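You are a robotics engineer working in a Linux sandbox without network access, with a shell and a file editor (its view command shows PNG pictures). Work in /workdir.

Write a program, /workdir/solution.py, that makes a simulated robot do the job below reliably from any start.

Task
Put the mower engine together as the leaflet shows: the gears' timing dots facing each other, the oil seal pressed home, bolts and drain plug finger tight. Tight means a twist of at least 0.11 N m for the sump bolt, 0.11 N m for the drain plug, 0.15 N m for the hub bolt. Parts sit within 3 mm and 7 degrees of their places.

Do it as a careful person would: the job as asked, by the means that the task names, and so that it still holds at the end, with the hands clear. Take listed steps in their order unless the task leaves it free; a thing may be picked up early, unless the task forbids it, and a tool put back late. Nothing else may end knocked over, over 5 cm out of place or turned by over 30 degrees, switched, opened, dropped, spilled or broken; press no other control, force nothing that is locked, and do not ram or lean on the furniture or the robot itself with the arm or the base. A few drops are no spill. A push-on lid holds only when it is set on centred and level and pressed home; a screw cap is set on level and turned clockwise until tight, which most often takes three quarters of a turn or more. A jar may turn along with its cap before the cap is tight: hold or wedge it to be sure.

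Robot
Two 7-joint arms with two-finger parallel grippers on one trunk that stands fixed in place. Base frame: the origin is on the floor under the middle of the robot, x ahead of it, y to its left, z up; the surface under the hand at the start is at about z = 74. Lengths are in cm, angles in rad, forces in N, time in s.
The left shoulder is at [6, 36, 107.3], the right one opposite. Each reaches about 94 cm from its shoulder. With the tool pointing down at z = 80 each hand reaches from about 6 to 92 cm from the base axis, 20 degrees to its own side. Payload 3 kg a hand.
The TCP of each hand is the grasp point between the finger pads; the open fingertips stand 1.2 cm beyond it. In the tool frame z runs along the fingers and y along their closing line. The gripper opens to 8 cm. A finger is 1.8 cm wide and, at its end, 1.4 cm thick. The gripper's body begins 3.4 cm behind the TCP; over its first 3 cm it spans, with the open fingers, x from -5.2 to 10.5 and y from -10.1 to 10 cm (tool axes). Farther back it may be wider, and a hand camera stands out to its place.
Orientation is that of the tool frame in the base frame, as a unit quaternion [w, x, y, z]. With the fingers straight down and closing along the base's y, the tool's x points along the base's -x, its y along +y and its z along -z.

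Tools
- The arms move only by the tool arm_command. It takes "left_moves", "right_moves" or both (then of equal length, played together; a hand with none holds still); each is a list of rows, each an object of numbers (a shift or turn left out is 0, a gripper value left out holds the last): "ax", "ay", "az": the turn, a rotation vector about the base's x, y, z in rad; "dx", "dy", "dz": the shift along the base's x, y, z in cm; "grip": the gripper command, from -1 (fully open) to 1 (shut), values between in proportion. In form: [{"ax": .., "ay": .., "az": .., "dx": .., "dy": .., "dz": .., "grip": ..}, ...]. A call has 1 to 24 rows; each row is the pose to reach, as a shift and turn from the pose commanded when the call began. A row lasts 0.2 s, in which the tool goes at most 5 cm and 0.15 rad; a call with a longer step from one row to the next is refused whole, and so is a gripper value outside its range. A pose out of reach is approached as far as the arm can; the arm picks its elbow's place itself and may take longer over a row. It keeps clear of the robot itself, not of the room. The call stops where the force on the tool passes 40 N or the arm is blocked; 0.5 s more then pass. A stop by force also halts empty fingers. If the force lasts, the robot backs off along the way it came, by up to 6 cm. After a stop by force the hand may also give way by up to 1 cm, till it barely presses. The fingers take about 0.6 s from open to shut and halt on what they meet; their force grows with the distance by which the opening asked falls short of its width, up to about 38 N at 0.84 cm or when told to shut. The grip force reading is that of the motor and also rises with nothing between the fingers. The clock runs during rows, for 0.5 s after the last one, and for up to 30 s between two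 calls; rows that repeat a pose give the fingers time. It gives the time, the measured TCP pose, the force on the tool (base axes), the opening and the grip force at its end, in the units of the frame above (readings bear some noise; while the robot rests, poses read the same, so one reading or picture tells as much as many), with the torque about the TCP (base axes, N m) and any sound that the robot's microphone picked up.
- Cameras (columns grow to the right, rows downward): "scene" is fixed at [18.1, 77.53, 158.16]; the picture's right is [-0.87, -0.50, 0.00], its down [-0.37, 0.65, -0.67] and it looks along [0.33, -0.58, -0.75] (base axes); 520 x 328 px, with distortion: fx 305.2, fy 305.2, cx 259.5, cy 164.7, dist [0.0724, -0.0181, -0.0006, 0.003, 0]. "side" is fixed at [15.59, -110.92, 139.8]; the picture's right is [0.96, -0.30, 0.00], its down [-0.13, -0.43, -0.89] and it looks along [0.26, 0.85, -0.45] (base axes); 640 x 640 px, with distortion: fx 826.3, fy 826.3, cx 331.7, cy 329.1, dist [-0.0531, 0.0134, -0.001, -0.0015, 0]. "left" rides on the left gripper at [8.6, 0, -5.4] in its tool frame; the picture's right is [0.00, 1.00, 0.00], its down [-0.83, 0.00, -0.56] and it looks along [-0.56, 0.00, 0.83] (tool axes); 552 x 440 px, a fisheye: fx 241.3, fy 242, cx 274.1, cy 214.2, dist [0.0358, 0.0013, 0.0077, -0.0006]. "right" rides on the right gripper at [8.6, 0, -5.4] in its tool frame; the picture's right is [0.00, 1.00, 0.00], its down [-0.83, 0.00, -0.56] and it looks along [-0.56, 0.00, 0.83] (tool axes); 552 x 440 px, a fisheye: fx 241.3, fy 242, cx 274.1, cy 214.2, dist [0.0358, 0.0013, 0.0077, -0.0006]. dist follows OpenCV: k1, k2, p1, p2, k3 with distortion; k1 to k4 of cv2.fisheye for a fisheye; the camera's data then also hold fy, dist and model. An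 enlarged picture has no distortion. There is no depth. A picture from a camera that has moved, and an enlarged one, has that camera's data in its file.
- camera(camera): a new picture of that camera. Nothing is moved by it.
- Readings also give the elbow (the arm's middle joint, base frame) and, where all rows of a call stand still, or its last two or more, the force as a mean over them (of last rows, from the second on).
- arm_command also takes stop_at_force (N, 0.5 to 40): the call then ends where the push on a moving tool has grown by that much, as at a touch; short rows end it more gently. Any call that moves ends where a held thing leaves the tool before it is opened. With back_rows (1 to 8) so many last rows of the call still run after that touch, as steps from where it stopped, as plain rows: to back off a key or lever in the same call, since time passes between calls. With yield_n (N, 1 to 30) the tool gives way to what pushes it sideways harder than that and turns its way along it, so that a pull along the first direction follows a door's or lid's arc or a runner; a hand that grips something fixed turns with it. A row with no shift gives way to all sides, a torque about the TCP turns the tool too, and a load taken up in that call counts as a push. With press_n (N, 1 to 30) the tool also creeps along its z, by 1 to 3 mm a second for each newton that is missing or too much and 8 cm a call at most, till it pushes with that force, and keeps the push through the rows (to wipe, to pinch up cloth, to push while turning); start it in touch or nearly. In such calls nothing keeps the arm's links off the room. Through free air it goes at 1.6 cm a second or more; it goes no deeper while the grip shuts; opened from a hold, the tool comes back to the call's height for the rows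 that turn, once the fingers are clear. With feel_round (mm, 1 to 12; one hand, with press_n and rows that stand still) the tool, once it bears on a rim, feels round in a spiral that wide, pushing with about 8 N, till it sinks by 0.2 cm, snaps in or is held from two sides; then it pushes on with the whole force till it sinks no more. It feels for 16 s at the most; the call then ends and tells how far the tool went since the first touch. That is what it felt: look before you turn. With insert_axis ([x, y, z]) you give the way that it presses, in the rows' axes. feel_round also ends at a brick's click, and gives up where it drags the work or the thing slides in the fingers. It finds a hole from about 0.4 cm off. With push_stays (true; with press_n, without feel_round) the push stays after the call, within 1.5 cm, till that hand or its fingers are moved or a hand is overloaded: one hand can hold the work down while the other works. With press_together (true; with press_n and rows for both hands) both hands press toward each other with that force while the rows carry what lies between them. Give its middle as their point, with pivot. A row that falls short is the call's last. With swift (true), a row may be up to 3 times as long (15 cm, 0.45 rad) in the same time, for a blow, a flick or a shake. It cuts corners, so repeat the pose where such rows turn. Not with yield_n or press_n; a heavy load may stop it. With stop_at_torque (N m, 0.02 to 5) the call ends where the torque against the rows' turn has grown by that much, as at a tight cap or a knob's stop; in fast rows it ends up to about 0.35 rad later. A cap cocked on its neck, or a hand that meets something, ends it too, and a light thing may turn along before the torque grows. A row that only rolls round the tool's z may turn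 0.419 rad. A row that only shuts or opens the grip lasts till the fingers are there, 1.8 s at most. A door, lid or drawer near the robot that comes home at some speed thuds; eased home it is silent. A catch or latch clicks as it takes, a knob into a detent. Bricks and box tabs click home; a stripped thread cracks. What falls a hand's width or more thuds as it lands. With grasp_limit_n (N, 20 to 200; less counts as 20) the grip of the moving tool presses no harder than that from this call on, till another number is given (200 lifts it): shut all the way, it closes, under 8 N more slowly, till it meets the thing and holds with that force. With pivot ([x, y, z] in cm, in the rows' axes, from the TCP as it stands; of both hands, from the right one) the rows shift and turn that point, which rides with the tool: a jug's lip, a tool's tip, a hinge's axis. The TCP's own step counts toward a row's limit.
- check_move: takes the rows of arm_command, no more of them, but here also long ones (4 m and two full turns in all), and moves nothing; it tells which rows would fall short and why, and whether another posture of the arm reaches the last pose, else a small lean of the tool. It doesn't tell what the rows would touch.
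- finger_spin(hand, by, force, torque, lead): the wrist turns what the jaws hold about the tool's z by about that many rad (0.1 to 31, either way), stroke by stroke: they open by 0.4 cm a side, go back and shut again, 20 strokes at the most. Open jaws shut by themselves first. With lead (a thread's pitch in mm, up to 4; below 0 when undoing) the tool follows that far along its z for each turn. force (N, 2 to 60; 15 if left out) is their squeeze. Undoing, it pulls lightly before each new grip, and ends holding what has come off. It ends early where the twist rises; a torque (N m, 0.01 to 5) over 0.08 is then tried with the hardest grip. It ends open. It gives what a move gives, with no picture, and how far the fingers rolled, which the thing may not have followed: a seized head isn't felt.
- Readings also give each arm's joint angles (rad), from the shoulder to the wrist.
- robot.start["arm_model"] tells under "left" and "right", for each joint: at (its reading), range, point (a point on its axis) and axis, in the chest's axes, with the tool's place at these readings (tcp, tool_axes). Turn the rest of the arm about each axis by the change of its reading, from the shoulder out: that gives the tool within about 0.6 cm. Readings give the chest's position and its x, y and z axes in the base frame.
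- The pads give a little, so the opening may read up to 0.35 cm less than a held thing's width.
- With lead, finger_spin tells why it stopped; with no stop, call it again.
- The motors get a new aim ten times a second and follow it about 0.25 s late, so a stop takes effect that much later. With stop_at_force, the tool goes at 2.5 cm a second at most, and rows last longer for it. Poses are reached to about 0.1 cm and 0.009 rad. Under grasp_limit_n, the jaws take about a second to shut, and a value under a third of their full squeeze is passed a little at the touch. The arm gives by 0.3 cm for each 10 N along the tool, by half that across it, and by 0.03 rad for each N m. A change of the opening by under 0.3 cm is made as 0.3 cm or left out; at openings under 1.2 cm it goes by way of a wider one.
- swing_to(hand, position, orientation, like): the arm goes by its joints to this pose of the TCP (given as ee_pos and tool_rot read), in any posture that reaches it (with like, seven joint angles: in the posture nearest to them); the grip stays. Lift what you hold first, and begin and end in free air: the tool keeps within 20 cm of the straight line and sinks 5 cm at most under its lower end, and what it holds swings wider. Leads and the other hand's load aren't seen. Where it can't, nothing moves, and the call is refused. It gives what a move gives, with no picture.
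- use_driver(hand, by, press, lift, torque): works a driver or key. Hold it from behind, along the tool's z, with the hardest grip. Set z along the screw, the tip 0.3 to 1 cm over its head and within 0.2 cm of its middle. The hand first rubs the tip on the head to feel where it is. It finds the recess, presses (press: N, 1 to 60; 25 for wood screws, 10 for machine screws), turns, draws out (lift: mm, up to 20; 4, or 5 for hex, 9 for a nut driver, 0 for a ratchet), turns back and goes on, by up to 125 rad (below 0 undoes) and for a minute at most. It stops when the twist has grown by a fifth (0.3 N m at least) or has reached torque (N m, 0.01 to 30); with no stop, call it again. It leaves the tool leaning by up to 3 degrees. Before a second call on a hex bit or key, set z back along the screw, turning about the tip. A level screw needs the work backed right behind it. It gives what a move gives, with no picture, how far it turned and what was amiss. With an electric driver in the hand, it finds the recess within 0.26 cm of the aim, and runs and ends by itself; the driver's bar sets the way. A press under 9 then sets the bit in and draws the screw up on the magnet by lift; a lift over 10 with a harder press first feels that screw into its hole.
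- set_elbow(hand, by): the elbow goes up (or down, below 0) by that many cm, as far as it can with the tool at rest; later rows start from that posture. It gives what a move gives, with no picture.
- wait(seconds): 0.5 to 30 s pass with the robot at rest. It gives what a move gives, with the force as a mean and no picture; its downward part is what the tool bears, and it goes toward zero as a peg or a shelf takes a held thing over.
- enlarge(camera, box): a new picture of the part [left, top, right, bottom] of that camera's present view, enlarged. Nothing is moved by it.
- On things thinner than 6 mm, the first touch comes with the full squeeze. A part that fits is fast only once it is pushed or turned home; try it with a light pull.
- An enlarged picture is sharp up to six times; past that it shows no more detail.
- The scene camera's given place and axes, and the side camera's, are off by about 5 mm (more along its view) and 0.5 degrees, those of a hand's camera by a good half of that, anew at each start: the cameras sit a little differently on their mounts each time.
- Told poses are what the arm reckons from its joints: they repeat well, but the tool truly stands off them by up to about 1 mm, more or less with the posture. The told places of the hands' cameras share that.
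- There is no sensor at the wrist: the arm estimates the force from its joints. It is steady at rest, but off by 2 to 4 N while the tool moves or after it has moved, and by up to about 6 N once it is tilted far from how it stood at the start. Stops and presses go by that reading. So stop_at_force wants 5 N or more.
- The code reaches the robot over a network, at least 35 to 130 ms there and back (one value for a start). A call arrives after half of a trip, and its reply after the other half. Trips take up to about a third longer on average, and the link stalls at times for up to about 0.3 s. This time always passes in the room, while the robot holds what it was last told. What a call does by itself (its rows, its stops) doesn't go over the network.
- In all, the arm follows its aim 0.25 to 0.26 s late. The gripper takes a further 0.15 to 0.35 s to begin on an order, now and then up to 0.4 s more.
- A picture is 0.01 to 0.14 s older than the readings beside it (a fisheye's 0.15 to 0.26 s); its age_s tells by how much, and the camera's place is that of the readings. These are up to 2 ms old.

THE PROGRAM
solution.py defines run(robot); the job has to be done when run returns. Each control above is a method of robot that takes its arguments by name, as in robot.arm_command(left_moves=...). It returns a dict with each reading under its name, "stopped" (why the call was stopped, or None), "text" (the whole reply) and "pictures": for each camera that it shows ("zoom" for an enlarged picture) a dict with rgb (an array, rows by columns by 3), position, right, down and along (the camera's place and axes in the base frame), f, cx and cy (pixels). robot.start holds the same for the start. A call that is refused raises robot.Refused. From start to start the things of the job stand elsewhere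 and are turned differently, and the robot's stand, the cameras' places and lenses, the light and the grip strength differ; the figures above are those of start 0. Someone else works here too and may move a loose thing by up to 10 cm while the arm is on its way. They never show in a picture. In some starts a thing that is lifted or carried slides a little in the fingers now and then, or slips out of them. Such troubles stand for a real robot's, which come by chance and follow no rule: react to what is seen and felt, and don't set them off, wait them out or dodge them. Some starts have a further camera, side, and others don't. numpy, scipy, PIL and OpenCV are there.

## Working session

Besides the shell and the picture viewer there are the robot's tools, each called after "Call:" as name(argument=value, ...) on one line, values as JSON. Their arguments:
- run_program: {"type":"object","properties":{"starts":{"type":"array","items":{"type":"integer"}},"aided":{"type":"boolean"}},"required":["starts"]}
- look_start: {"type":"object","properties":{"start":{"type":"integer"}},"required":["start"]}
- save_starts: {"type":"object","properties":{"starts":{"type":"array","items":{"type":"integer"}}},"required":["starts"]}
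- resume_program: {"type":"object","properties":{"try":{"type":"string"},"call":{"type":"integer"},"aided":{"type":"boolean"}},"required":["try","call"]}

Start 0 reads:
t: 0.0
left_ee_pos: [61.08, 18.92, 110.09]
left_tool_rot: [0.0, 0.0, 1.0, 0.0]
left_wrist_force: [0.0, 0.0, 0.0]
left_ft_torque: [0.0, 0.0, 0.0]
left_opening: 7.99
left_grasp_force: 0.1
left_joint angles: [0.211, 0.066, 0.093, 1.908, -0.007, 1.168, 0.305]
left_elbow: [15.9, 33.09, 138.3]
right_ee_pos: [49.42, -19.69, 110.58]
right_tool_rot: [0.0, 0.0, 1.0, 0.0]
right_wrist_force: [0.0, 0.0, 0.0]
right_ft_torque: [0.0, 0.0, 0.0]
right_opening: 7.99
right_grasp_force: 0.0
right_joint angles: [0.204, -0.281, 0.145, 2.281, 0.044, 1.138, 0.325]
right_elbow: [4.9, -34.98, 139.89]
chest position: [-0.01, -0.01, 107.3]
chest axes: [[1.0, 0.0, 0.0], [0.0, 1.0, 0.0], [0.0, 0.0, 1.0]]
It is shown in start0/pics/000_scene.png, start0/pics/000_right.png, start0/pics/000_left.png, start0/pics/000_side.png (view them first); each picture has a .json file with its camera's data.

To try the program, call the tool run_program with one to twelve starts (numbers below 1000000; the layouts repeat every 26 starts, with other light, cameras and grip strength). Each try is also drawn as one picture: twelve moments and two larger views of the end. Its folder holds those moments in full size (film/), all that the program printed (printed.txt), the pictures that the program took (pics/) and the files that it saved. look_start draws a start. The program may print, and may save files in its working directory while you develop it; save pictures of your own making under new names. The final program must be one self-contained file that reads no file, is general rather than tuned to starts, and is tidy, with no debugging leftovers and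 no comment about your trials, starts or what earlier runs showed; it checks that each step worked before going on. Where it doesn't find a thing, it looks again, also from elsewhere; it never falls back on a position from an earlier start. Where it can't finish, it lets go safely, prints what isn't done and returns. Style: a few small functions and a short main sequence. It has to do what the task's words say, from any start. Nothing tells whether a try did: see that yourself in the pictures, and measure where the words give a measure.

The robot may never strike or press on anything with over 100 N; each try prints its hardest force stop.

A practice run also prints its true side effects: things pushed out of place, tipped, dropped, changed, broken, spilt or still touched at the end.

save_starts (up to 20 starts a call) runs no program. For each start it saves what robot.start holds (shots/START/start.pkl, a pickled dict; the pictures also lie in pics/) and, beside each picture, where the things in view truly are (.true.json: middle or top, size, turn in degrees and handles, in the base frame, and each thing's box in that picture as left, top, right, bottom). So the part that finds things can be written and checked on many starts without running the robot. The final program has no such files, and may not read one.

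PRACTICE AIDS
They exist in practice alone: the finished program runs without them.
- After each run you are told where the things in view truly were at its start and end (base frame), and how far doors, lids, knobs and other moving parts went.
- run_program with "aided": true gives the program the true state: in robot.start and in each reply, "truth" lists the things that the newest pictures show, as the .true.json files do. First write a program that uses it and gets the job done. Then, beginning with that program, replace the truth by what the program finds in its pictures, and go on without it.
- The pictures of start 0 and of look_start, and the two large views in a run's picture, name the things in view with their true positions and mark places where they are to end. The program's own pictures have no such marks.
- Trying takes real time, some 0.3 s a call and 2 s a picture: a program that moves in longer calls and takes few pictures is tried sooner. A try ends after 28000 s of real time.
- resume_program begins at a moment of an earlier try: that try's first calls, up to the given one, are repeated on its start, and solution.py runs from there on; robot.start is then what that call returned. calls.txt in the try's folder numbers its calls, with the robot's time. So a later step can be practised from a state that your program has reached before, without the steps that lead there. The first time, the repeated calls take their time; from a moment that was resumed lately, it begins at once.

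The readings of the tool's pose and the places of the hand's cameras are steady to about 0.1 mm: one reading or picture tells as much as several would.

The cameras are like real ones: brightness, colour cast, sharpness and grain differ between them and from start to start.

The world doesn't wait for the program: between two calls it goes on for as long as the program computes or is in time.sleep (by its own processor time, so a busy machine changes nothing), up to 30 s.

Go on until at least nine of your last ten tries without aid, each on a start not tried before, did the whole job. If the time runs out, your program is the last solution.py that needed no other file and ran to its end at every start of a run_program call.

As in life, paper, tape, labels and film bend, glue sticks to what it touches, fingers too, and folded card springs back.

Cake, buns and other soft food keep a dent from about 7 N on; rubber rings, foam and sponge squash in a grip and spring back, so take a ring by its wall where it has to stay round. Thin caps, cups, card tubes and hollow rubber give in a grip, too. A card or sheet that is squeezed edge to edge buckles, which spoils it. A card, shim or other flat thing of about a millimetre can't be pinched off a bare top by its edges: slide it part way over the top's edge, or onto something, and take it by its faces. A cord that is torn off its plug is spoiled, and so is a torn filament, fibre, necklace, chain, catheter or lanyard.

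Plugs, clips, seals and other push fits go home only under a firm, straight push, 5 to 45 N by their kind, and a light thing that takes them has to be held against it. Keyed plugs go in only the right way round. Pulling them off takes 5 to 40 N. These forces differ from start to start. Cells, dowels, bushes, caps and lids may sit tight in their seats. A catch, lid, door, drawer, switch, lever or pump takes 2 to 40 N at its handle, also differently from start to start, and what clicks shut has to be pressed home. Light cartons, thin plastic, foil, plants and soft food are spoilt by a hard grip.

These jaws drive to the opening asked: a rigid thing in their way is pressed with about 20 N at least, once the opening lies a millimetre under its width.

```bash
cd /workdir; ls -laR . | head -60; cat start0/pics/*.json; nproc; python3 -V; pip list 2>/dev/null | head -60
```

```text
.:
total 16
drwxr-xr-x  4 agent agent 4096 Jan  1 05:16 .
drwxr-xr-x 22 root  root  4096 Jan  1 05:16 ..
drwxr-xr-x  2 agent agent 4096 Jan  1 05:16 pics
drwxr-xr-x  3 agent agent 4096 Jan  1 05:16 start0

./pics:
total 8
drwxr-xr-x 2 agent agent 4096 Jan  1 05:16 .
drwxr-xr-x 4 agent agent 4096 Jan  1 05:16 ..

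./start0:
total 12
drwxr-xr-x 3 agent agent 4096 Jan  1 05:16 .
drwxr-xr-x 4 agent agent 4096 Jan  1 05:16 ..
drwxr-xr-x 2 agent agent 4096 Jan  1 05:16 pics

./start0/pics:
total 1460
drwxr-xr-x 2 agent agent   4096 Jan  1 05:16 .
drwxr-xr-x 3 agent agent   4096 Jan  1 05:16 ..
-rw-r--r-- 1 agent agent    269 Jan  1  1970 000_left.json
-rw-r--r-- 1 agent agent 329757 Jan  1  1970 000_left.png
-rw-r--r-- 1 agent agent    271 Jan  1  1970 000_right.json
-rw-r--r-- 1 agent agent 322617 Jan  1  1970 000_right.png
-rw-r--r-- 1 agent agent    273 Jan  1  1970 000_scene.json
-rw-r--r-- 1 agent agent 232720 Jan  1  1970 000_scene.png
-rw-r--r-- 1 agent agent    275 Jan  1  1970 000_side.json
-rw-r--r-- 1 agent agent 577636 Jan  1  1970 000_side.png
{"position": [52.38, 18.84, 115.44], "right": [0.0002, 1.0, 0.0003], "down": [0.8267, -0.0003, 0.5626], "along": [0.5626, 0.0001, -0.8268], "f": 241.3, "cx": 274.1, "cy": 214.2, "fy": 242.0, "dist": [0.0358, 0.0013, 0.0077, -0.0006], "model": "fisheye", "age_s": 0.178}{"position": [40.75, -19.72, 116.03], "right": [0.0015, 1.0, 0.0002], "down": [0.8273, -0.0013, 0.5617], "along": [0.5617, -0.0007, -0.8273], "f": 241.3, "cx": 274.1, "cy": 214.2, "fy": 242.0, "dist": [0.0358, 0.0013, 0.0077, -0.0006], "model": "fisheye", "age_s": 0.233}{"position": [18.1, 77.53, 158.16], "right": [-0.8654, -0.501, 0.0], "down": [-0.3735, 0.6452, -0.6664], "along": [0.3339, -0.5768, -0.7456], "f": 305.2, "cx": 259.5, "cy": 164.7, "fy": 305.2, "dist": [0.0724, -0.0181, -0.0006, 0.003, 0], "model": "radial", "age_s": 0.047}{"position": [15.59, -110.92, 139.8], "right": [0.9554, -0.2954, 0.0], "down": [-0.1324, -0.4282, -0.894], "along": [0.2641, 0.8541, -0.4482], "f": 826.3, "cx": 331.7, "cy": 329.1, "fy": 826.3, "dist": [-0.0531, 0.0134, -0.001, -0.0015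, 0], "model": "radial", "age_s": 0.042}2
Python 3.13.15
```

View /workdir/start0/pics/000_scene.png

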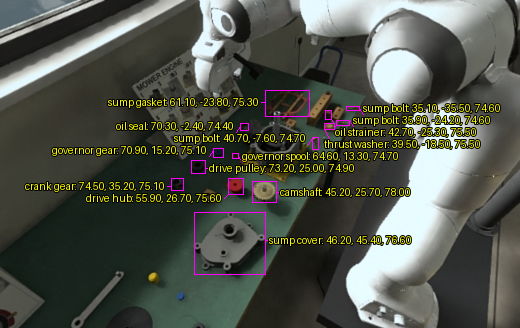

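View /workdir/start0/pics/000_side.png

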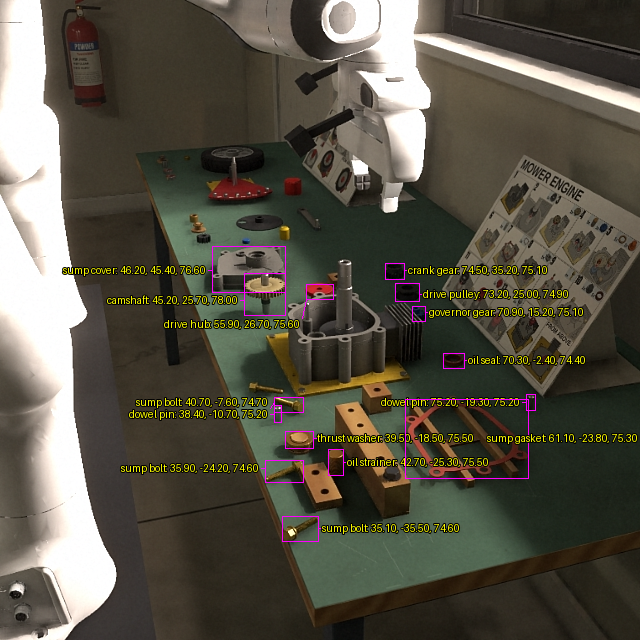

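View /workdir/start0/pics/000_left.png

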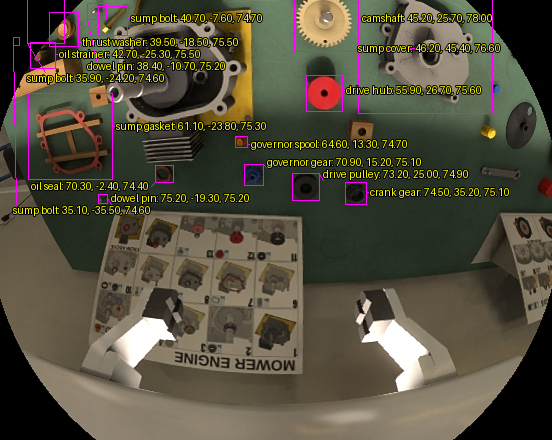

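View /workdir/start0/pics/000_right.png

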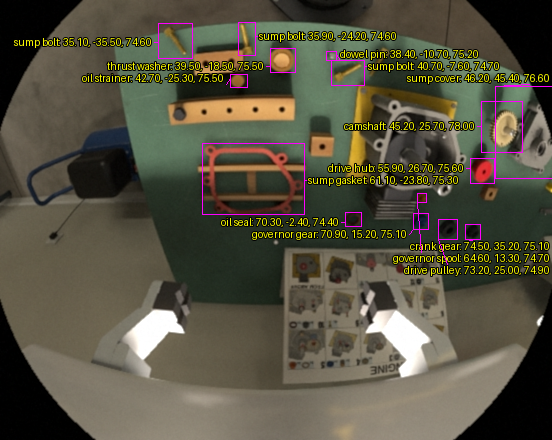

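Call:
save_starts(starts=[0,1,2,3,4,5,6,7,8,9,10,11,12])

```text
shots/0: start.pkl, pics/000_scene.true.json, pics/000_right.true.json, pics/000_left.true.json, pics/000_side.true.json
shots/1: start.pkl, pics/000_scene.true.json, pics/000_right.true.json, pics/000_left.true.json, pics/000_side.true.json
shots/2: start.pkl, pics/000_scene.true.json, pics/000_right.true.json, pics/000_left.true.json, pics/000_side.true.json
shots/3: start.pkl, pics/000_scene.true.json, pics/000_right.true.json, pics/000_left.true.json, pics/000_side.true.json
shots/4: start.pkl, pics/000_scene.true.json, pics/000_right.true.json, pics/000_left.true.json, pics/000_side.true.json
shots/5: start.pkl, pics/000_scene.true.json, pics/000_right.true.json, pics/000_left.true.json, pics/000_side.true.json
shots/6: start.pkl, pics/000_scene.true.json, pics/000_right.true.json, pics/000_left.true.json, pics/000_side.true.json
shots/7: start.pkl, pics/000_scene.true.json, pics/000_right.true.json, pics/000_left.true.json, pics/000_side.true.json
shots/8: start.pkl, pics/000_scene.true.json, pics/000_right.true.json, pics/000_left.true.json, pics/000_side.true.json
shots/9: start.pkl, pics/000_scene.true.json, pics/000_right.true.json, pics/000_left.true.json, pics/000_side.true.json
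shots/10: start.pkl, pics/000_scene.true.json, pics/000_right.true.json, pics/000_left.true.json, pics/000_side.true.json
shots/11: start.pkl, pics/000_scene.true.json, pics/000_right.true.json, pics/000_left.true.json, pics/000_side.true.json
shots/12: start.pkl, pics/000_scene.true.json, pics/000_right.true.json, pics/000_left.true.json, pics/000_side.true.json
```

Call:
look_start(start=1)

```text
t: 0.0
left_ee_pos: [52.02, 10.07, 108.27]
left_tool_rot: [0.001, 0.0, 1.0, 0.0]
left_wrist_force: [0.0, 0.0, 0.0]
left_ft_torque: [0.0, 0.0, 0.0]
left_opening: 8.0
left_grasp_force: 0.0
left_joint angles: [0.407, -0.066, 0.105, 2.117, 0.009, 1.089, 0.506]
left_elbow: [11.2, 32.81, 139.41]
right_ee_pos: [39.73, -32.68, 111.72]
right_tool_rot: [0.0, -0.001, 1.0, 0.0]
right_wrist_force: [0.0, 0.0, 0.0]
right_ft_torque: [0.0, 0.0, 0.0]
right_opening: 8.0
right_grasp_force: 0.2
right_joint angles: [0.002, -0.698, 0.082, 2.592, 0.054, 1.248, 0.045]
right_elbow: [-8.01, -35.41, 136.79]
chest position: [0.0, -0.01, 107.31]
chest axes: [[1.0, 0.0004, 0.0], [-0.0004, 1.0, 0.0], [0.0, 0.0, 1.0]]
pictures: runs/002_start1/pics/000_scene.png, runs/002_start1/pics/000_right.png, runs/002_start1/pics/000_left.png, runs/002_start1/pics/000_side.png
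```

View /workdir/runs/002_start1/pics/000_side.png

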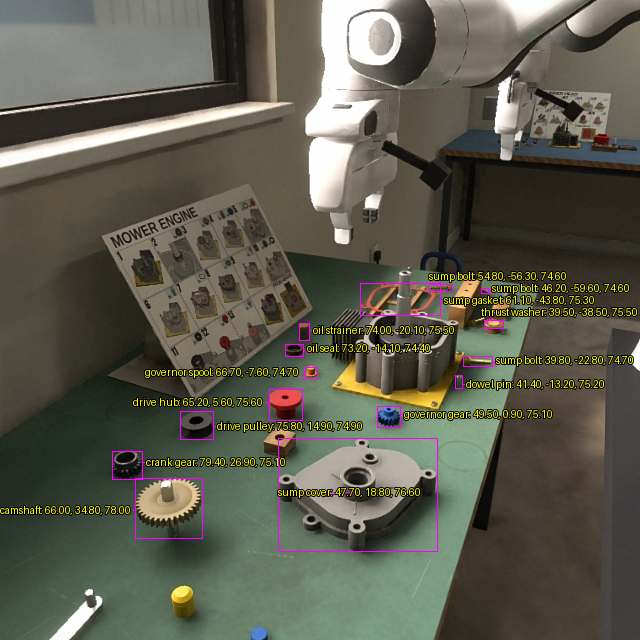

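```bash
cd /workdir; cat > solution.py <<'EOF'
import numpy as np
from PIL import Image
def sv(r,name):
    for k,p in r['pictures'].items():
        print(name,k,{a:(b if a!='rgb' else b.shape) for a,b in p.items()})
        Image.fromarray(p['rgb']).save(f'{name}_{k}.png')
def run(robot):
    r=robot.enlarge(camera='left',box=[80,205,320,385]); print(r['text']); print(r.keys()); sv(r,'a')
    r=robot.enlarge(camera='side',box=[440,140,640,400]); sv(r,'b')
    rows=[dict(dx=-0.5*i,dy=-2.0*i,dz=-0.8*i) for i in range(1,9)]
    r=robot.arm_command(left_moves=rows); print(r['text']); print(r.keys()); sv(r,'c')
    r=robot.camera(camera='left'); sv(r,'d'); print(r['text']); print(r.get('truth'))
    for i,(x,y) in enumerate([(150,200),(270,200),(150,290),(270,290)]):
        r=robot.enlarge(camera='left',box=[x-10,y-10,x+130,y+100]); sv(r,f'e{i}')
EOF
```

```text
(no output)
```

Call:
run_program(starts=[0], aided=true)

```text
start 0: the program ran to its end; ended at 4 s after 8 calls; force stops 0; side effects: none; picture: runs/003_start0/film.png
truly, at the start (base frame, cm): crank gear middle [74.5, 35.2, 75.1], turned -44.0 degrees; camshaft middle [45.2, 25.7, 78.0], turned 4.0 degrees; governor gear middle [70.9, 15.2, 75.1], turned 104.0 degrees; governor spool middle [64.6, 13.3, 74.7], turned 79.0 degrees; oil strainer middle [42.7, -25.3, 75.5], turned -86.0 degrees; thrust washer middle [39.5, -18.5, 75.5], turned -90.0 degrees; dowel pin middle [75.2, -19.3, 75.2], turned -74.0 degrees; dowel pin middle [38.4, -10.7, 75.2], turned 82.0 degrees; sump gasket middle [61.1, -23.8, 75.3], turned -90.0 degrees; sump cover middle [46.2, 45.4, 76.6], turned -100.0 degrees; drive pulley middle [73.2, 25.0, 74.9], turned 44.0 degrees; drive hub middle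 [55.9, 26.7, 75.6], turned -152.0 degrees; oil seal middle [70.3, -2.4, 74.4], turned -92.0 degrees; sump bolt middle [35.9, -24.2, 74.6], turned -108.0 degrees; sump bolt middle [35.1, -35.5, 74.6], turned -31.0 degrees; sump bolt middle [40.7, -7.6, 74.7], turned 27.0 degrees
truly, at the end (base frame, cm): crank gear middle [74.5, 35.2, 75.1], turned -44.0 degrees; camshaft middle [45.2, 25.7, 78.0], turned 4.0 degrees; governor gear middle [70.9, 15.2, 75.1], turned 104.0 degrees; governor spool middle [64.6, 13.3, 74.7], turned 79.0 degrees; oil strainer middle [42.7, -25.3, 75.5], turned -86.0 degrees; thrust washer middle [39.5, -18.5, 75.5], turned -90.0 degrees; dowel pin middle [75.2, -19.3, 75.2], turned -74.0 degrees; dowel pin middle [38.4, -10.7, 75.2], turned 82.0 degrees; sump gasket middle [61.1, -23.8, 75.3], turned -90.0 degrees; sump cover middle [46.2, 45.4, 76.6], turned -100.0 degrees; drive pulley middle [73.2, 25.0, 74.9], turned 44.0 degrees; drive hub middle [55.9, 26.7, 75.6], turned -152.0 degrees; oil seal middle [70.3, -2.4, 74.4], turned -92.0 degrees; sump bolt middle [35.9, -24.2, 74.6], turned -108.0 degrees; sump bolt middle [35.1, -35.5, 74.6], turned -31.0 degrees; sump bolt middle [40.7, -7.6, 74.7], turned 27.0 degrees
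: -90.0, 'tilt': 0, 'foot_top_z': [75.4, 75.7]}, {'name': 'dowel pin', 'centre': [75.2, -19.3, 75.2], 'size': [1.0, 1.0, 2.4], 'yaw': -74.0, 'tilt': 0, 'foot_top_z': [74.0, 76.4]}, {'name': 'dowel pin', 'centre': [38.4, -10.7, 75.2], 'size': [1.0, 1.0, 2.4], 'yaw': 82.0, 'tilt': 0, 'foot_top_z': [74.0, 76.4]}, {'name': 'sump gasket', 'centre': [61.1, -23.8, 75.3], 'size': [19.4, 14.8, 0.2], 'yaw': -90.0, 'tilt': 0, 'foot_top_z': [75.2, 75.4]}, {'name': 'sump cover', 'centre': [46.2, 45.4, 76.6], 'size': [19.4, 14.8, 5.3], 'yaw': -100.0, 'tilt': 0, 'foot_top_z': [74.0, 79.3]}, {'name': 'drive pulley', 'centre': [73.2, 25.0, 74.9], 'size': [4.8, 4.8, 1.8], 'yaw': 44.0, 'tilt': 0, 'foot_top_z': [74.0, 75.8]}, {'name': 'drive hub', 'centre': [55.9, 26.7, 75.6], 'size': [5.2, 5.2, 3.2], 'yaw': -152.0, 'tilt': 0, 'foot_top_z': [74.0, 77.2]}, {'name': 'oil seal', 'centre': [70.3, -2.4, 74.4], 'size': [3.4, 3.3, 0.9], 'yaw': -92.0, 'tilt': 0, 'foot_top_z': [74.0, 74.9]}, {'name': 'sump bolt', 'centre': [35.9, -24.2, 74.6], 'size': [1.7, 1.7, 5.2], 'yaw': -108.0, 'tilt': 83, 'foot_top_z': [73.4, 75.9]}, {'name': 'sump bolt', 'centre': [35.1, -35.5, 74.6], 'size': [1.7, 1.7, 5.2], 'yaw': -31.0, 'tilt': 83, 'foot_top_z': [73.4, 75.9]}, {'name': 'sump bolt', 'centre': [40.7, -7.6, 74.7], 'size': [1.7, 1.7, 5.2], 'yaw': 27.0, 'tilt': 83, 'foot_top_z': [73.2, 76.2]}]
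e0 zoom {'position': array([ 48.41,   2.84, 109.03]), 'right': array([1.e-04, 1.e+00, 3.e-04]), 'down': array([ 8.266e-01, -2.000e-04,  5.628e-01]), 'along': array([ 5.628e-01,  3.000e-04, -8.266e-01]), 'f': 830.3, 'cx': 530.6, 'cy': 152.5, 'age_s': 0.197, 'rgb': (552, 552, 3)}
e1 zoom {'position': array([ 48.4 ,   2.84, 109.04]), 'right': array([ 2.e-04,  1.e+00, -1.e-04]), 'down': array([ 8.266e-01, -2.000e-04,  5.629e-01]), 'along': array([ 5.629e-01, -1.000e-04, -8.266e-01]), 'f': 844.6, 'cx': 51.2, 'cy': 151.8, 'age_s': 0.19, 'rgb': (552, 552, 3)}
e2 zoom {'position': array([ 48.4 ,   2.85, 109.04]), 'right': array([ 3.e-04,  1.e+00, -1.e-04]), 'down': array([ 8.265e-01, -2.000e-04,  5.629e-01]), 'along': array([ 5.629e-01, -2.000e-04, -8.265e-01]), 'f': 714.1, 'cx': 531.1, 'cy': -170.4, 'age_s': 0.188, 'rgb': (552, 552, 3)}
e3 zoom {'position': array([ 48.4 ,   2.85, 109.04]), 'right': array([ 3.e-04,  1.e+00, -1.e-04]), 'down': array([ 8.265e-01, -2.000e-04,  5.629e-01]), 'along': array([ 5.629e-01, -2.000e-04, -8.265e-01]), 'f': 728.5, 'cx': 50.4, 'cy': -174.4, 'age_s': 0.175, 'rgb': (552, 552, 3)}
```

```bash
cd /workdir; ls -R runs/003_start0 | head -60; cut -c1-400 runs/003_start0/printed.txt | head -80; cat runs/003_start0/calls.txt | cut -c1-200
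```

```text
runs/003_start0:
a_zoom.png
b_zoom.png
calls.txt
d_left.png
e0_zoom.png
e1_zoom.png
e2_zoom.png
e3_zoom.png
film
film.png
pics
printed.txt
solution.py

runs/003_start0/film:
00_0s.png
01_0s.png
02_0s.png
03_0s.png
04_0s.png
05_0s.png
06_4s.png
07_4s.png
08_4s.png
09_4s.png
10_4s.png
11_4s.png

runs/003_start0/pics:
000_left.json
000_left.png
000_right.json
000_right.png
000_scene.json
000_scene.png
000_side.json
000_side.png
001_zoom.json
001_zoom.png
002_zoom.json
002_zoom.png
004_left.json
004_left.png
005_zoom.json
005_zoom.png
006_zoom.json
006_zoom.png
007_zoom.json
007_zoom.png
008_zoom.json
008_zoom.png
1.57 times; it has an f, cx and cy of its own
dict_keys(['stopped', 'text', '1.57 times; it has an f, cx and cy of its own', 'truth', 'pictures'])
a zoom {'position': array([ 52.37,  18.84, 115.43]), 'right': array([5.e-04, 1.e+00, 2.e-04]), 'down': array([ 8.268e-01, -6.000e-04,  5.625e-01]), 'along': array([ 5.625e-01, -2.000e-04, -8.268e-01]), 'f': 379.0, 'cx': 465.9, 'cy': 80.3, 'age_s': 0.191, 'rgb': (552, 552, 3)}
b zoom {'position': array([  15.59, -110.92,  139.8 ]), 'right': array([ 0.9554, -0.2954,  0.    ]), 'down': array([-0.1324, -0.4282, -0.894 ]), 'along': array([ 0.2641,  0.8541, -0.4482]), 'f': 2013.4, 'cx': -180.9, 'cy': 465.3, 'age_s': 0.019, 'rgb': (640, 640, 3)}
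t: 2.7
left_ee_pos: [57.08, 2.92, 103.74]
left_tool_rot: [0.0, 0.0, 1.0, 0.001]
left_wrist_force: [-0.7, 0.8, -0.9]
left_ft_torque: [-0.13, -0.12, 0.13]
left_opening: 7.99
left_grasp_force: 0.1
left_joint angles: [0.375, 0.216, 0.213, 1.881, -0.054, 1.049, 0.611]
left_elbow: [19.0, 29.01, 136.41]
right_ee_pos: [49.41, -19.68, 110.59]
right_tool_rot: [0.0, 0.0, 1.0, 0.0]
right_wrist_force: [0.3, 0.3, -0.3]
right_ft_torque: [-0.04, -0.04, 0.03]
right_opening: 7.99
right_grasp_force: 0.0
right_joint angles: [0.204, -0.281, 0.145, 2.281, 0.044, 1.138, 0.325]
right_elbow: [4.9, -34.98, 139.89]
left joints allow a turn about the tool's z of: [4.363, -1.396]
chest position: [-0.02, 0.0, 107.3]
chest axes: [[1.0, 0.0, 0.0001], [0.0, 1.0, -0.0001], [-0.0001, 0.0001, 1.0]]
dict_keys(['stopped', 'text', 't', 'left_ee_pos', 'left_tool_rot', 'left_wrist_force', 'left_ft_torque', 'left_opening', 'left_grasp_force', 'left_joint angles', 'left_elbow', 'right_ee_pos', 'right_tool_rot', 'right_wrist_force', 'right_ft_torque', 'right_opening', 'right_grasp_force', 'right_joint angles', 'right_elbow', "left joints allow a turn about the tool's z of", 'chest position', 'chest 
d left {'position': array([ 48.41,   2.83, 109.04]), 'right': array([3.0e-04, 1.0e+00, 1.1e-03]), 'down': array([ 0.8266, -0.0009,  0.5629]), 'along': array([ 5.629e-01,  8.000e-04, -8.266e-01]), 'f': 241.3, 'cx': 274.1, 'cy': 214.2, 'fy': 242.0, 'dist': array([ 0.0358,  0.0013,  0.0077, -0.0006]), 'model': 'fisheye', 'age_s': 0.196, 'rgb': (440, 552, 3)}
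taken
[{'name': 'crank gear', 'centre': [74.5, 35.2, 75.1], 'size': [4.0, 3.9, 2.2], 'yaw': -44.0, 'tilt': 0, 'foot_top_z': [74.0, 76.2]}, {'name': 'camshaft', 'centre': [45.2, 25.7, 78.0], 'size': [7.5, 7.5, 8.0], 'yaw': 4.0, 'tilt': 0, 'foot_top_z': [74.0, 82.0]}, {'name': 'governor gear', 'centre': [70.9, 15.2, 75.1], 'size': [3.6, 3.6, 2.1], 'yaw': 104.0, 'tilt': 0, 'foot_top_z': [74.0, 76.1]}, {'na
e0 zoom {'position': array([ 48.41,   2.84, 109.03]), 'right': array([1.e-04, 1.e+00, 3.e-04]), 'down': array([ 8.266e-01, -2.000e-04,  5.628e-01]), 'along': array([ 5.628e-01,  3.000e-04, -8.266e-01]), 'f': 830.3, 'cx': 530.6, 'cy': 152.5, 'age_s': 0.197, 'rgb': (552, 552, 3)}
e1 zoom {'position': array([ 48.4 ,   2.84, 109.04]), 'right': array([ 2.e-04,  1.e+00, -1.e-04]), 'down': array([ 8.266e-01, -2.000e-04,  5.629e-01]), 'along': array([ 5.629e-01, -1.000e-04, -8.266e-01]), 'f': 844.6, 'cx': 51.2, 'cy': 151.8, 'age_s': 0.19, 'rgb': (552, 552, 3)}
e2 zoom {'position': array([ 48.4 ,   2.85, 109.04]), 'right': array([ 3.e-04,  1.e+00, -1.e-04]), 'down': array([ 8.265e-01, -2.000e-04,  5.629e-01]), 'along': array([ 5.629e-01, -2.000e-04, -8.265e-01]), 'f': 714.1, 'cx': 531.1, 'cy': -170.4, 'age_s': 0.188, 'rgb': (552, 552, 3)}
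e3 zoom {'position': array([ 48.4 ,   2.85, 109.04]), 'right': array([ 3.e-04,  1.e+00, -1.e-04]), 'down': array([ 8.265e-01, -2.000e-04,  5.629e-01]), 'along': array([ 5.629e-01, -2.000e-04, -8.265e-01]), 'f': 728.5, 'cx': 50.4, 'cy': -174.4, 'age_s': 0.175, 'rgb': (552, 552, 3)}
1 0.1 s enlarge
2 0.3 s enlarge
3 2.7 s arm_command
4 2.8 s camera
5 3.0 s enlarge
6 3.2 s enlarge
7 3.5 s enlarge
8 3.7 s enlarge
```

View /workdir/runs/003_start0/film.png

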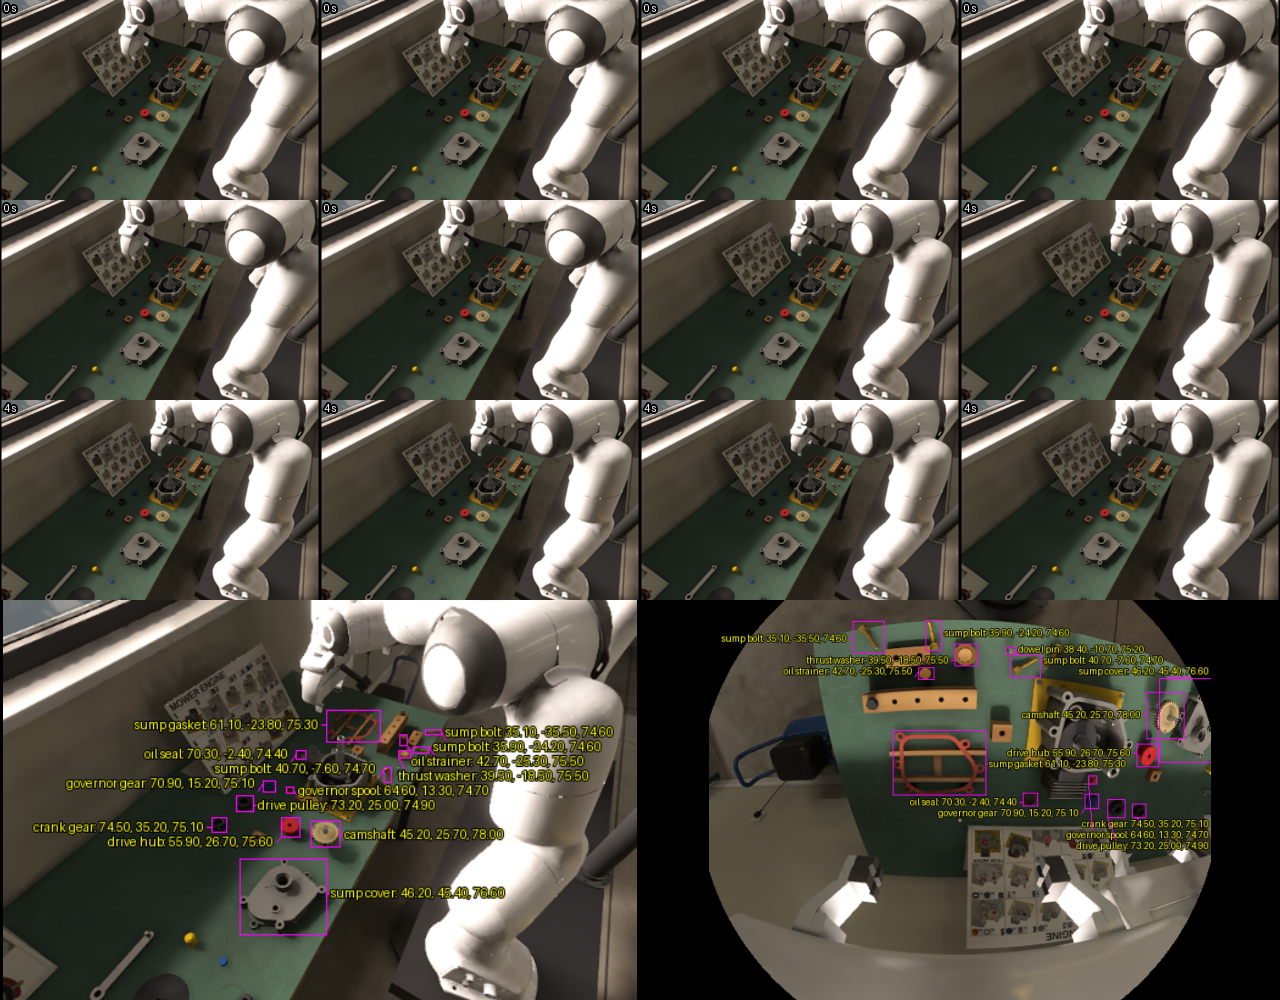

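```bash
cd /workdir/runs/003_start0; python3 -c "
from PIL import Image
ims=[Image.open(f'e{i}_zoom.png').rotate(180) for i in (3,2,1,0)]
W=Image.new('RGB',(1104,1104))
for i,m in enumerate(ims): W.paste(m,((i%2)*552,(i//2)*552))
W.save('/tmp/leaf.png')"
```

```text
(no output)
```

View /tmp/leaf.png

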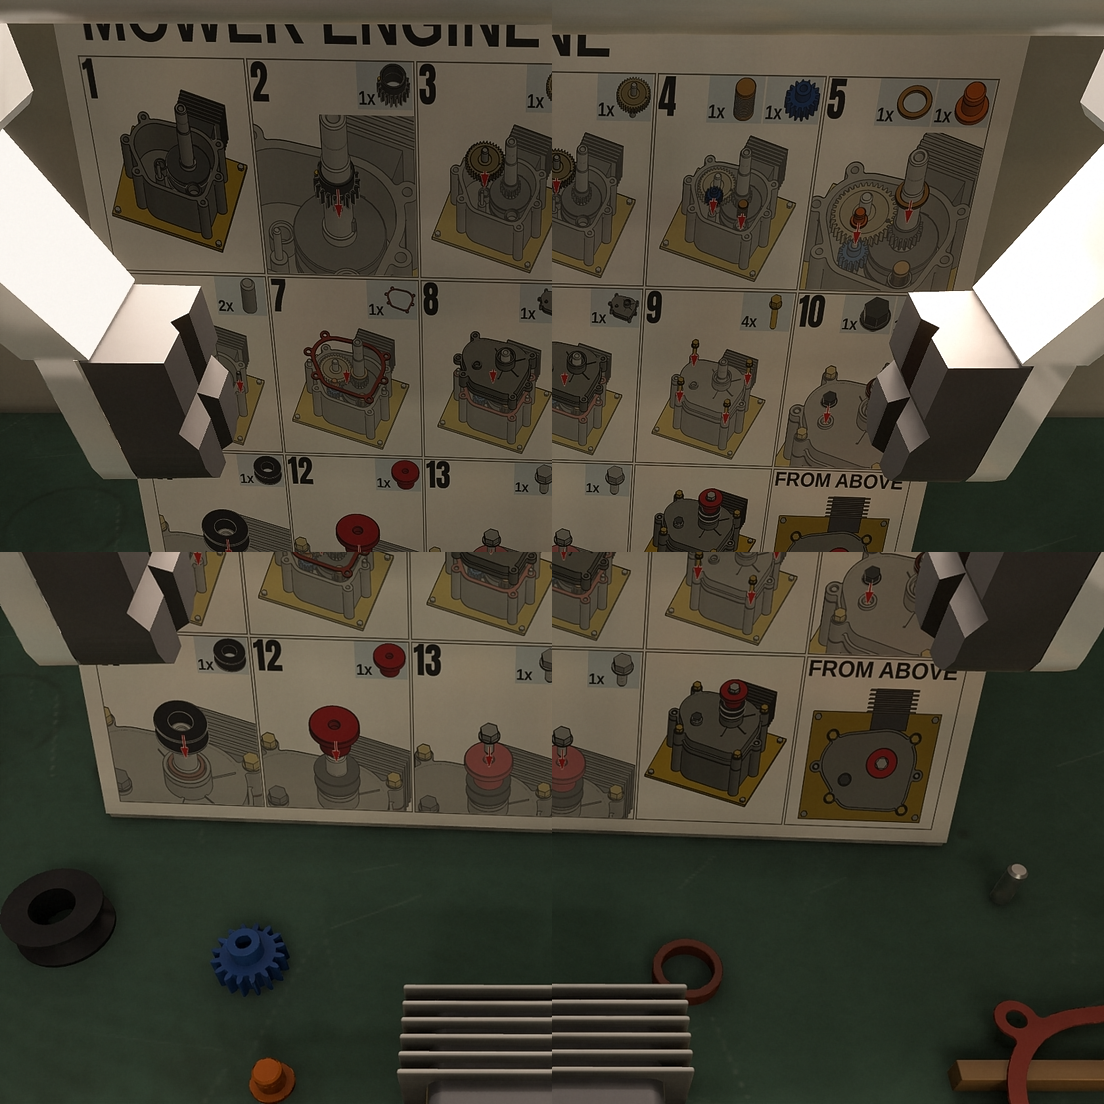

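```bash
mkdir -p /workdir/dev; cd /workdir; cat > dev/base.py <<'EOF'
import numpy as np, cv2, pickle, math
from scipy.spatial.transform import Rotation as Rot
DOWN=np.diag([-1.,1.,-1.])
def rz(a): return Rot.from_rotvec([0,0,a]).as_matrix()
def rv(v): return Rot.from_rotvec(v).as_matrix()
def qmat(q): return Rot.from_quat([q[1],q[2],q[3],q[0]]).as_matrix()
def project(c,P):
    P=np.asarray(P,float); d=P-c['position']
    x,y,z=d@c['right'],d@c['down'],d@c['along']
    m=c.get('model')
    if m=='fisheye':
        r=np.hypot(x,y); t=np.arctan2(r,z); k=c['dist']
        td=t*(1+k[0]*t**2+k[1]*t**4+k[2]*t**6+k[3]*t**8); s=td/np.maximum(r,1e-9)
        a,b=x*s,y*s
    else:
        a,b=x/z,y/z
        if m=='radial':
            k=c['dist']; r2=a*a+b*b; g=1+k[0]*r2+k[1]*r2**2+k[4]*r2**3
            a,b=a*g+2*k[2]*a*b+k[3]*(r2+2*a*a), b*g+k[2]*(r2+2*b*b)+2*k[3]*a*b
    return np.stack([c['f']*a+c['cx'],c.get('fy',c['f'])*b+c['cy']],-1)
class Bot:
    def __init__(s,robot):
        s.r=robot; s.last=robot.start
        s.p={h:np.array(s.last[h+'_ee_pos']) for h in('left','right')}
        s.R={h:qmat(s.last[h+'_tool_rot']) for h in('left','right')}
    def move(s,h,p=None,R=None,grip=None,step=4.,**kw):
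        p=s.p[h] if p is None else np.array(p,float); R=s.R[h] if R is None else R
        d=p-s.p[h]; w=Rot.from_matrix(R@s.R[h].T).as_rotvec()
        n=max(1,math.ceil(max(np.linalg.norm(d)/step,np.linalg.norm(w)/.14)))
        k=0
        while k<n:
            m=min(24,n-k)
            rows=[dict(zip(('dx','dy','dz','ax','ay','az'),map(float,np.r_[d,w]*i/n))) for i in range(1,m+1)]
            if grip is not None:
                for r in rows: r['grip']=grip
            s.last=s.r.arm_command(**{h+'_moves':rows},**kw); k+=m
            if s.last['stopped']: print('stopped',s.last['stopped']); break
        if s.last['stopped']:
            s.p[h]=np.array(s.last[h+'_ee_pos']); s.R[h]=qmat(s.last[h+'_tool_rot'])
        else: s.p[h]=p; s.R[h]=R
        return s.last
    def cam(s,h): return s.r.camera(camera=h)['pictures'][h]
    def zoom(s,h,c,P,half=46):
        u,v=project(c,P)
        H,W=c['rgb'].shape[:2]
        u=min(max(u,half),W-half); v=min(max(v,half),H-half)
        r=s.r.enlarge(camera=h,box=[int(u-half),int(v-half),int(u+half),int(v+half)])
        return r['pictures']['zoom']
EOF
cat dev/base.py > solution.py; cat >> solution.py <<'EOF'
def run(robot):
    b=Bot(robot)
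    b.move('right',[40,-45,112])
    # leaflet
    R=rv([0,-0.6,0])@DOWN
    b.move('left',[68,6,108],R)
    c=b.cam('left')
    for x in (120,200,280,360):
        for y in (20,100,180):
            robot.enlarge(camera='left',box=[x,y,x+100,y+100])
    b.move('left',[62,3,104],DOWN)
    for x,y in [(56,3),(48,3),(62,12),(62,-6)]:
        b.move('left',[x+2,y,96],DOWN)
        c=b.cam('left')
        b.zoom('left',c,[53,3,80],100)
    b.move('left',[55,45,110])
    for x,y in [(45,-22),(60,-22),(42,-6)]:
        b.move('right',[x+2,y,96],DOWN)
        c=b.cam('right')
        b.zoom('right',c,[x,y,75],110)
EOF
```

```text
(no output)
```

Call:
run_program(starts=[0])

```text
start 0: the program ran to its end; ended at 22 s after 38 calls; force stops 0; side effects: none; picture: runs/004_start0/film.png
truly, at the start (base frame, cm): crank gear middle [74.5, 35.2, 75.1], turned -44.0 degrees; camshaft middle [45.2, 25.7, 78.0], turned 4.0 degrees; governor gear middle [70.9, 15.2, 75.1], turned 104.0 degrees; governor spool middle [64.6, 13.3, 74.7], turned 79.0 degrees; oil strainer middle [42.7, -25.3, 75.5], turned -86.0 degrees; thrust washer middle [39.5, -18.5, 75.5], turned -90.0 degrees; dowel pin middle [75.2, -19.3, 75.2], turned -74.0 degrees; dowel pin middle [38.4, -10.7, 75.2], turned 82.0 degrees; sump gasket middle [61.1, -23.8, 75.3], turned -90.0 degrees; sump cover middle [46.2, 45.4, 76.6], turned -100.0 degrees; drive pulley middle [73.2, 25.0, 74.9], turned 44.0 degrees; drive hub middle [55.9, 26.7, 75.6], turned -152.0 degrees; oil seal middle [70.3, -2.4, 74.4], turned -92.0 degrees; sump bolt middle [35.9, -24.2, 74.6], turned -108.0 degrees; sump bolt middle [35.1, -35.5, 74.6], turned -31.0 degrees; sump bolt middle [40.7, -7.6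, 74.7], turned 27.0 degrees
truly, at the end (base frame, cm): crank gear middle [74.5, 35.2, 75.1], turned -44.0 degrees; camshaft middle [45.2, 25.7, 78.0], turned 4.0 degrees; governor gear middle [70.9, 15.2, 75.1], turned 104.0 degrees; governor spool middle [64.6, 13.3, 74.7], turned 79.0 degrees; oil strainer middle [42.7, -25.3, 75.5], turned -86.0 degrees; thrust washer middle [39.5, -18.5, 75.5], turned -90.0 degrees; dowel pin middle [75.2, -19.3, 75.2], turned -74.0 degrees; dowel pin middle [38.4, -10.7, 75.2], turned 82.0 degrees; sump gasket middle [61.1, -23.8, 75.3], turned -90.0 degrees; sump cover middle [46.2, 45.4, 76.6], turned -100.0 degrees; drive pulley middle [73.2, 25.0, 74.9], turned 44.0 degrees; drive hub middle [55.9, 26.7, 75.6], turned -152.0 degrees; oil seal middle [70.3, -2.4, 74.4], turned -92.0 degrees; sump bolt middle [35.9, -24.2, 74.6], turned -108.0 degrees; sump bolt middle [35.1, -35.5, 74.6], turned -31.0 degrees; sump bolt middle [40.7, -7.6, 74.7], turned 27.0 degrees
```

```bash
cd /workdir; ls runs/004_start0/pics/*.png | xargs -n1 basename | tr '\n' ' '; cat > dev/mont.py <<'EOF'
import sys
from PIL import Image, ImageDraw
import numpy as np, os
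# mont.py out cols size rot gamma files...
out,cols,size,rot,gam=sys.argv[1],int(sys.argv[2]),int(sys.argv[3]),int(sys.argv[4]),float(sys.argv[5])
fs=sys.argv[6:]
ims=[]
for f in fs:
    m=Image.open(f).convert('RGB').rotate(rot,expand=True)
    s=size/max(m.size); m=m.resize((int(m.size[0]*s),int(m.size[1]*s)),Image.LANCZOS)
    m=Image.fromarray((255*(np.asarray(m)/255.)**gam).astype('uint8'))
    ImageDraw.Draw(m).text((2,2),'/'.join(f.split('/')[-3:])[-32:],fill=(255,255,0)); ims.append(m)
w=max(m.size[0] for m in ims);h=max(m.size[1] for m in ims)
W=Image.new('RGB',(w*cols,h*((len(ims)+cols-1)//cols)))
for i,m in enumerate(ims): W.paste(m,((i%cols)*w,(i//cols)*h))
W.save(out)
EOF
cd runs/004_start0/pics; python3 /workdir/dev/mont.py /tmp/m.png 4 400 180 0.7 015_zoom.png 012_zoom.png 009_zoom.png 006_zoom.png 014_zoom.png 011_zoom.png 008_zoom.png 005_zoom.png 013_zoom.png 010_zoom.png 007_zoom.png 004_zoom.png
```

```text
000_left.png 000_right.png 000_scene.png 000_side.png 003_left.png 004_zoom.png 005_zoom.png 006_zoom.png 007_zoom.png 008_zoom.png 009_zoom.png 010_zoom.png 011_zoom.png 012_zoom.png 013_zoom.png 014_zoom.png 015_zoom.png 019_left.png 020_zoom.png 022_left.png 023_zoom.png 025_left.png 026_zoom.png 029_left.png 030_zoom.png 034_right.png 035_zoom.png 037_right.png 038_zoom.png 040_right.png 041_zoom.png 
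```

View /tmp/m.png

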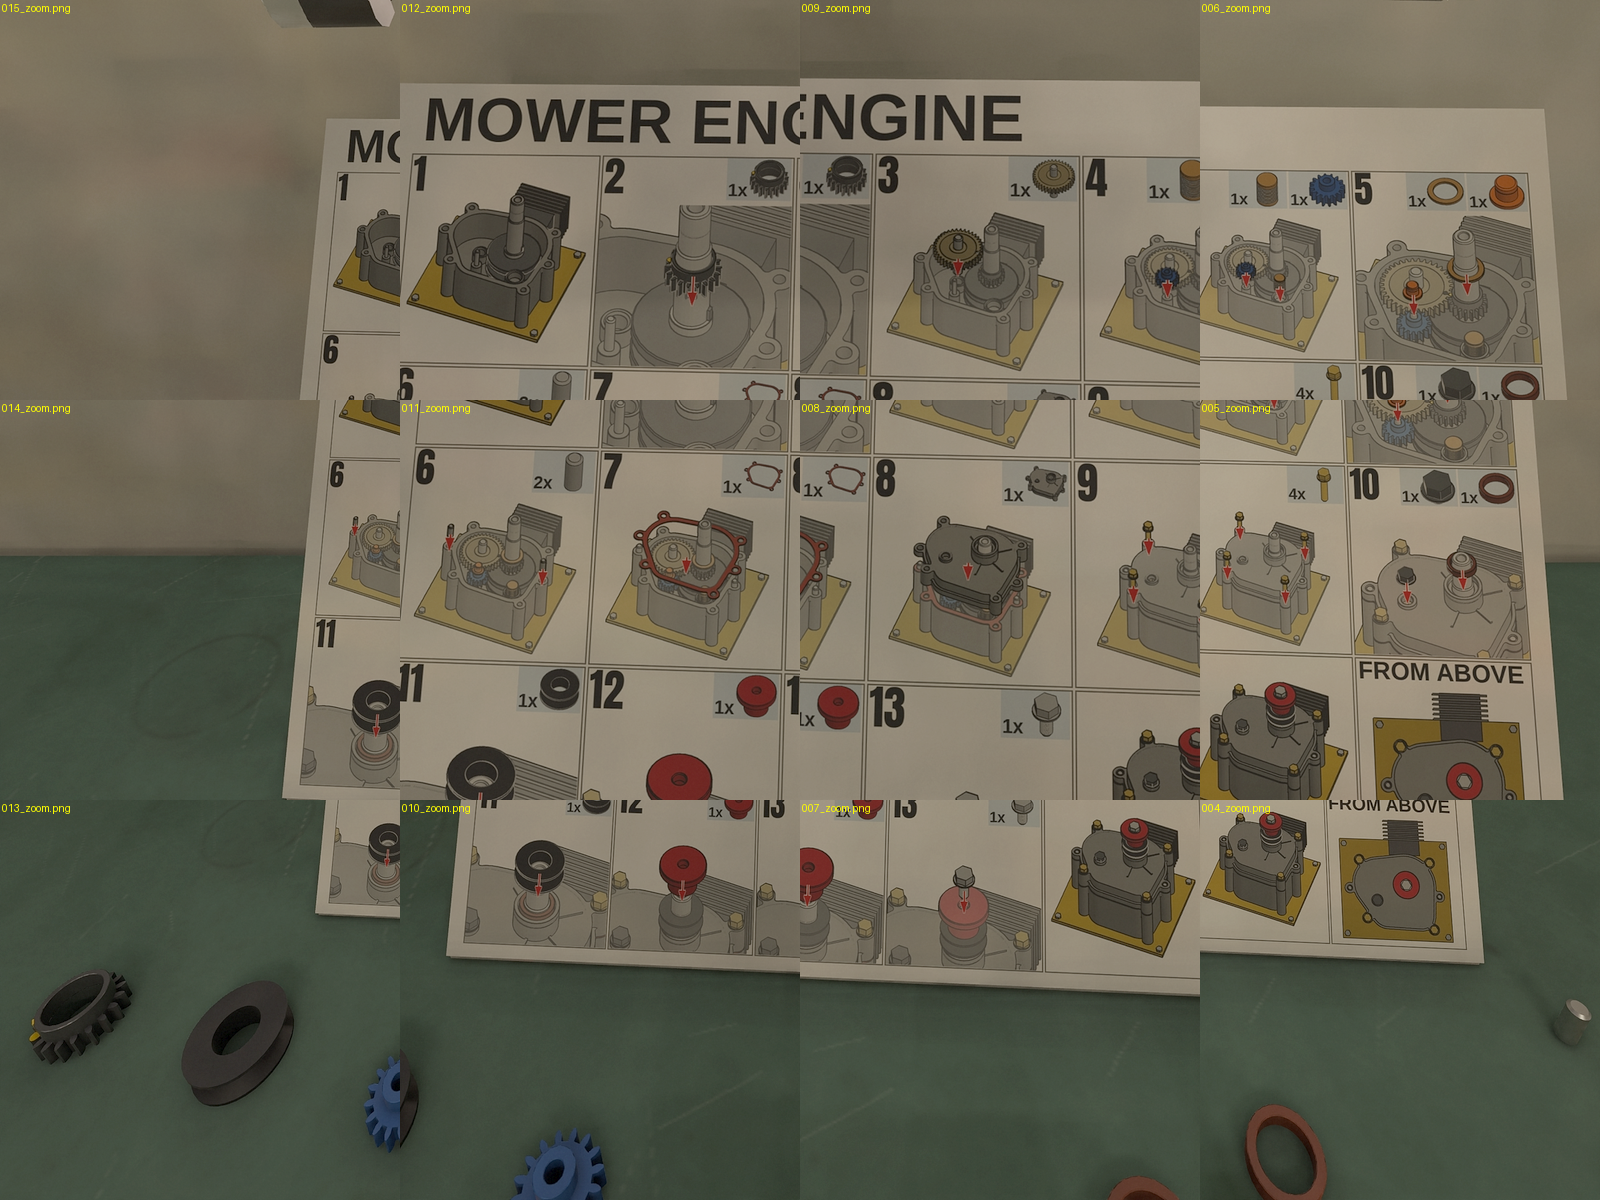

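```bash
cd /workdir/runs/004_start0/pics; python3 /workdir/dev/mont.py /tmp/m.png 2 700 180 0.7 020_zoom.png 023_zoom.png 026_zoom.png 030_zoom.png;  python3 /workdir/dev/mont.py /tmp/m2.png 2 700 180 0.7 035_zoom.png 038_zoom.png 041_zoom.png 040_right.png
```

```text
(no output)
```

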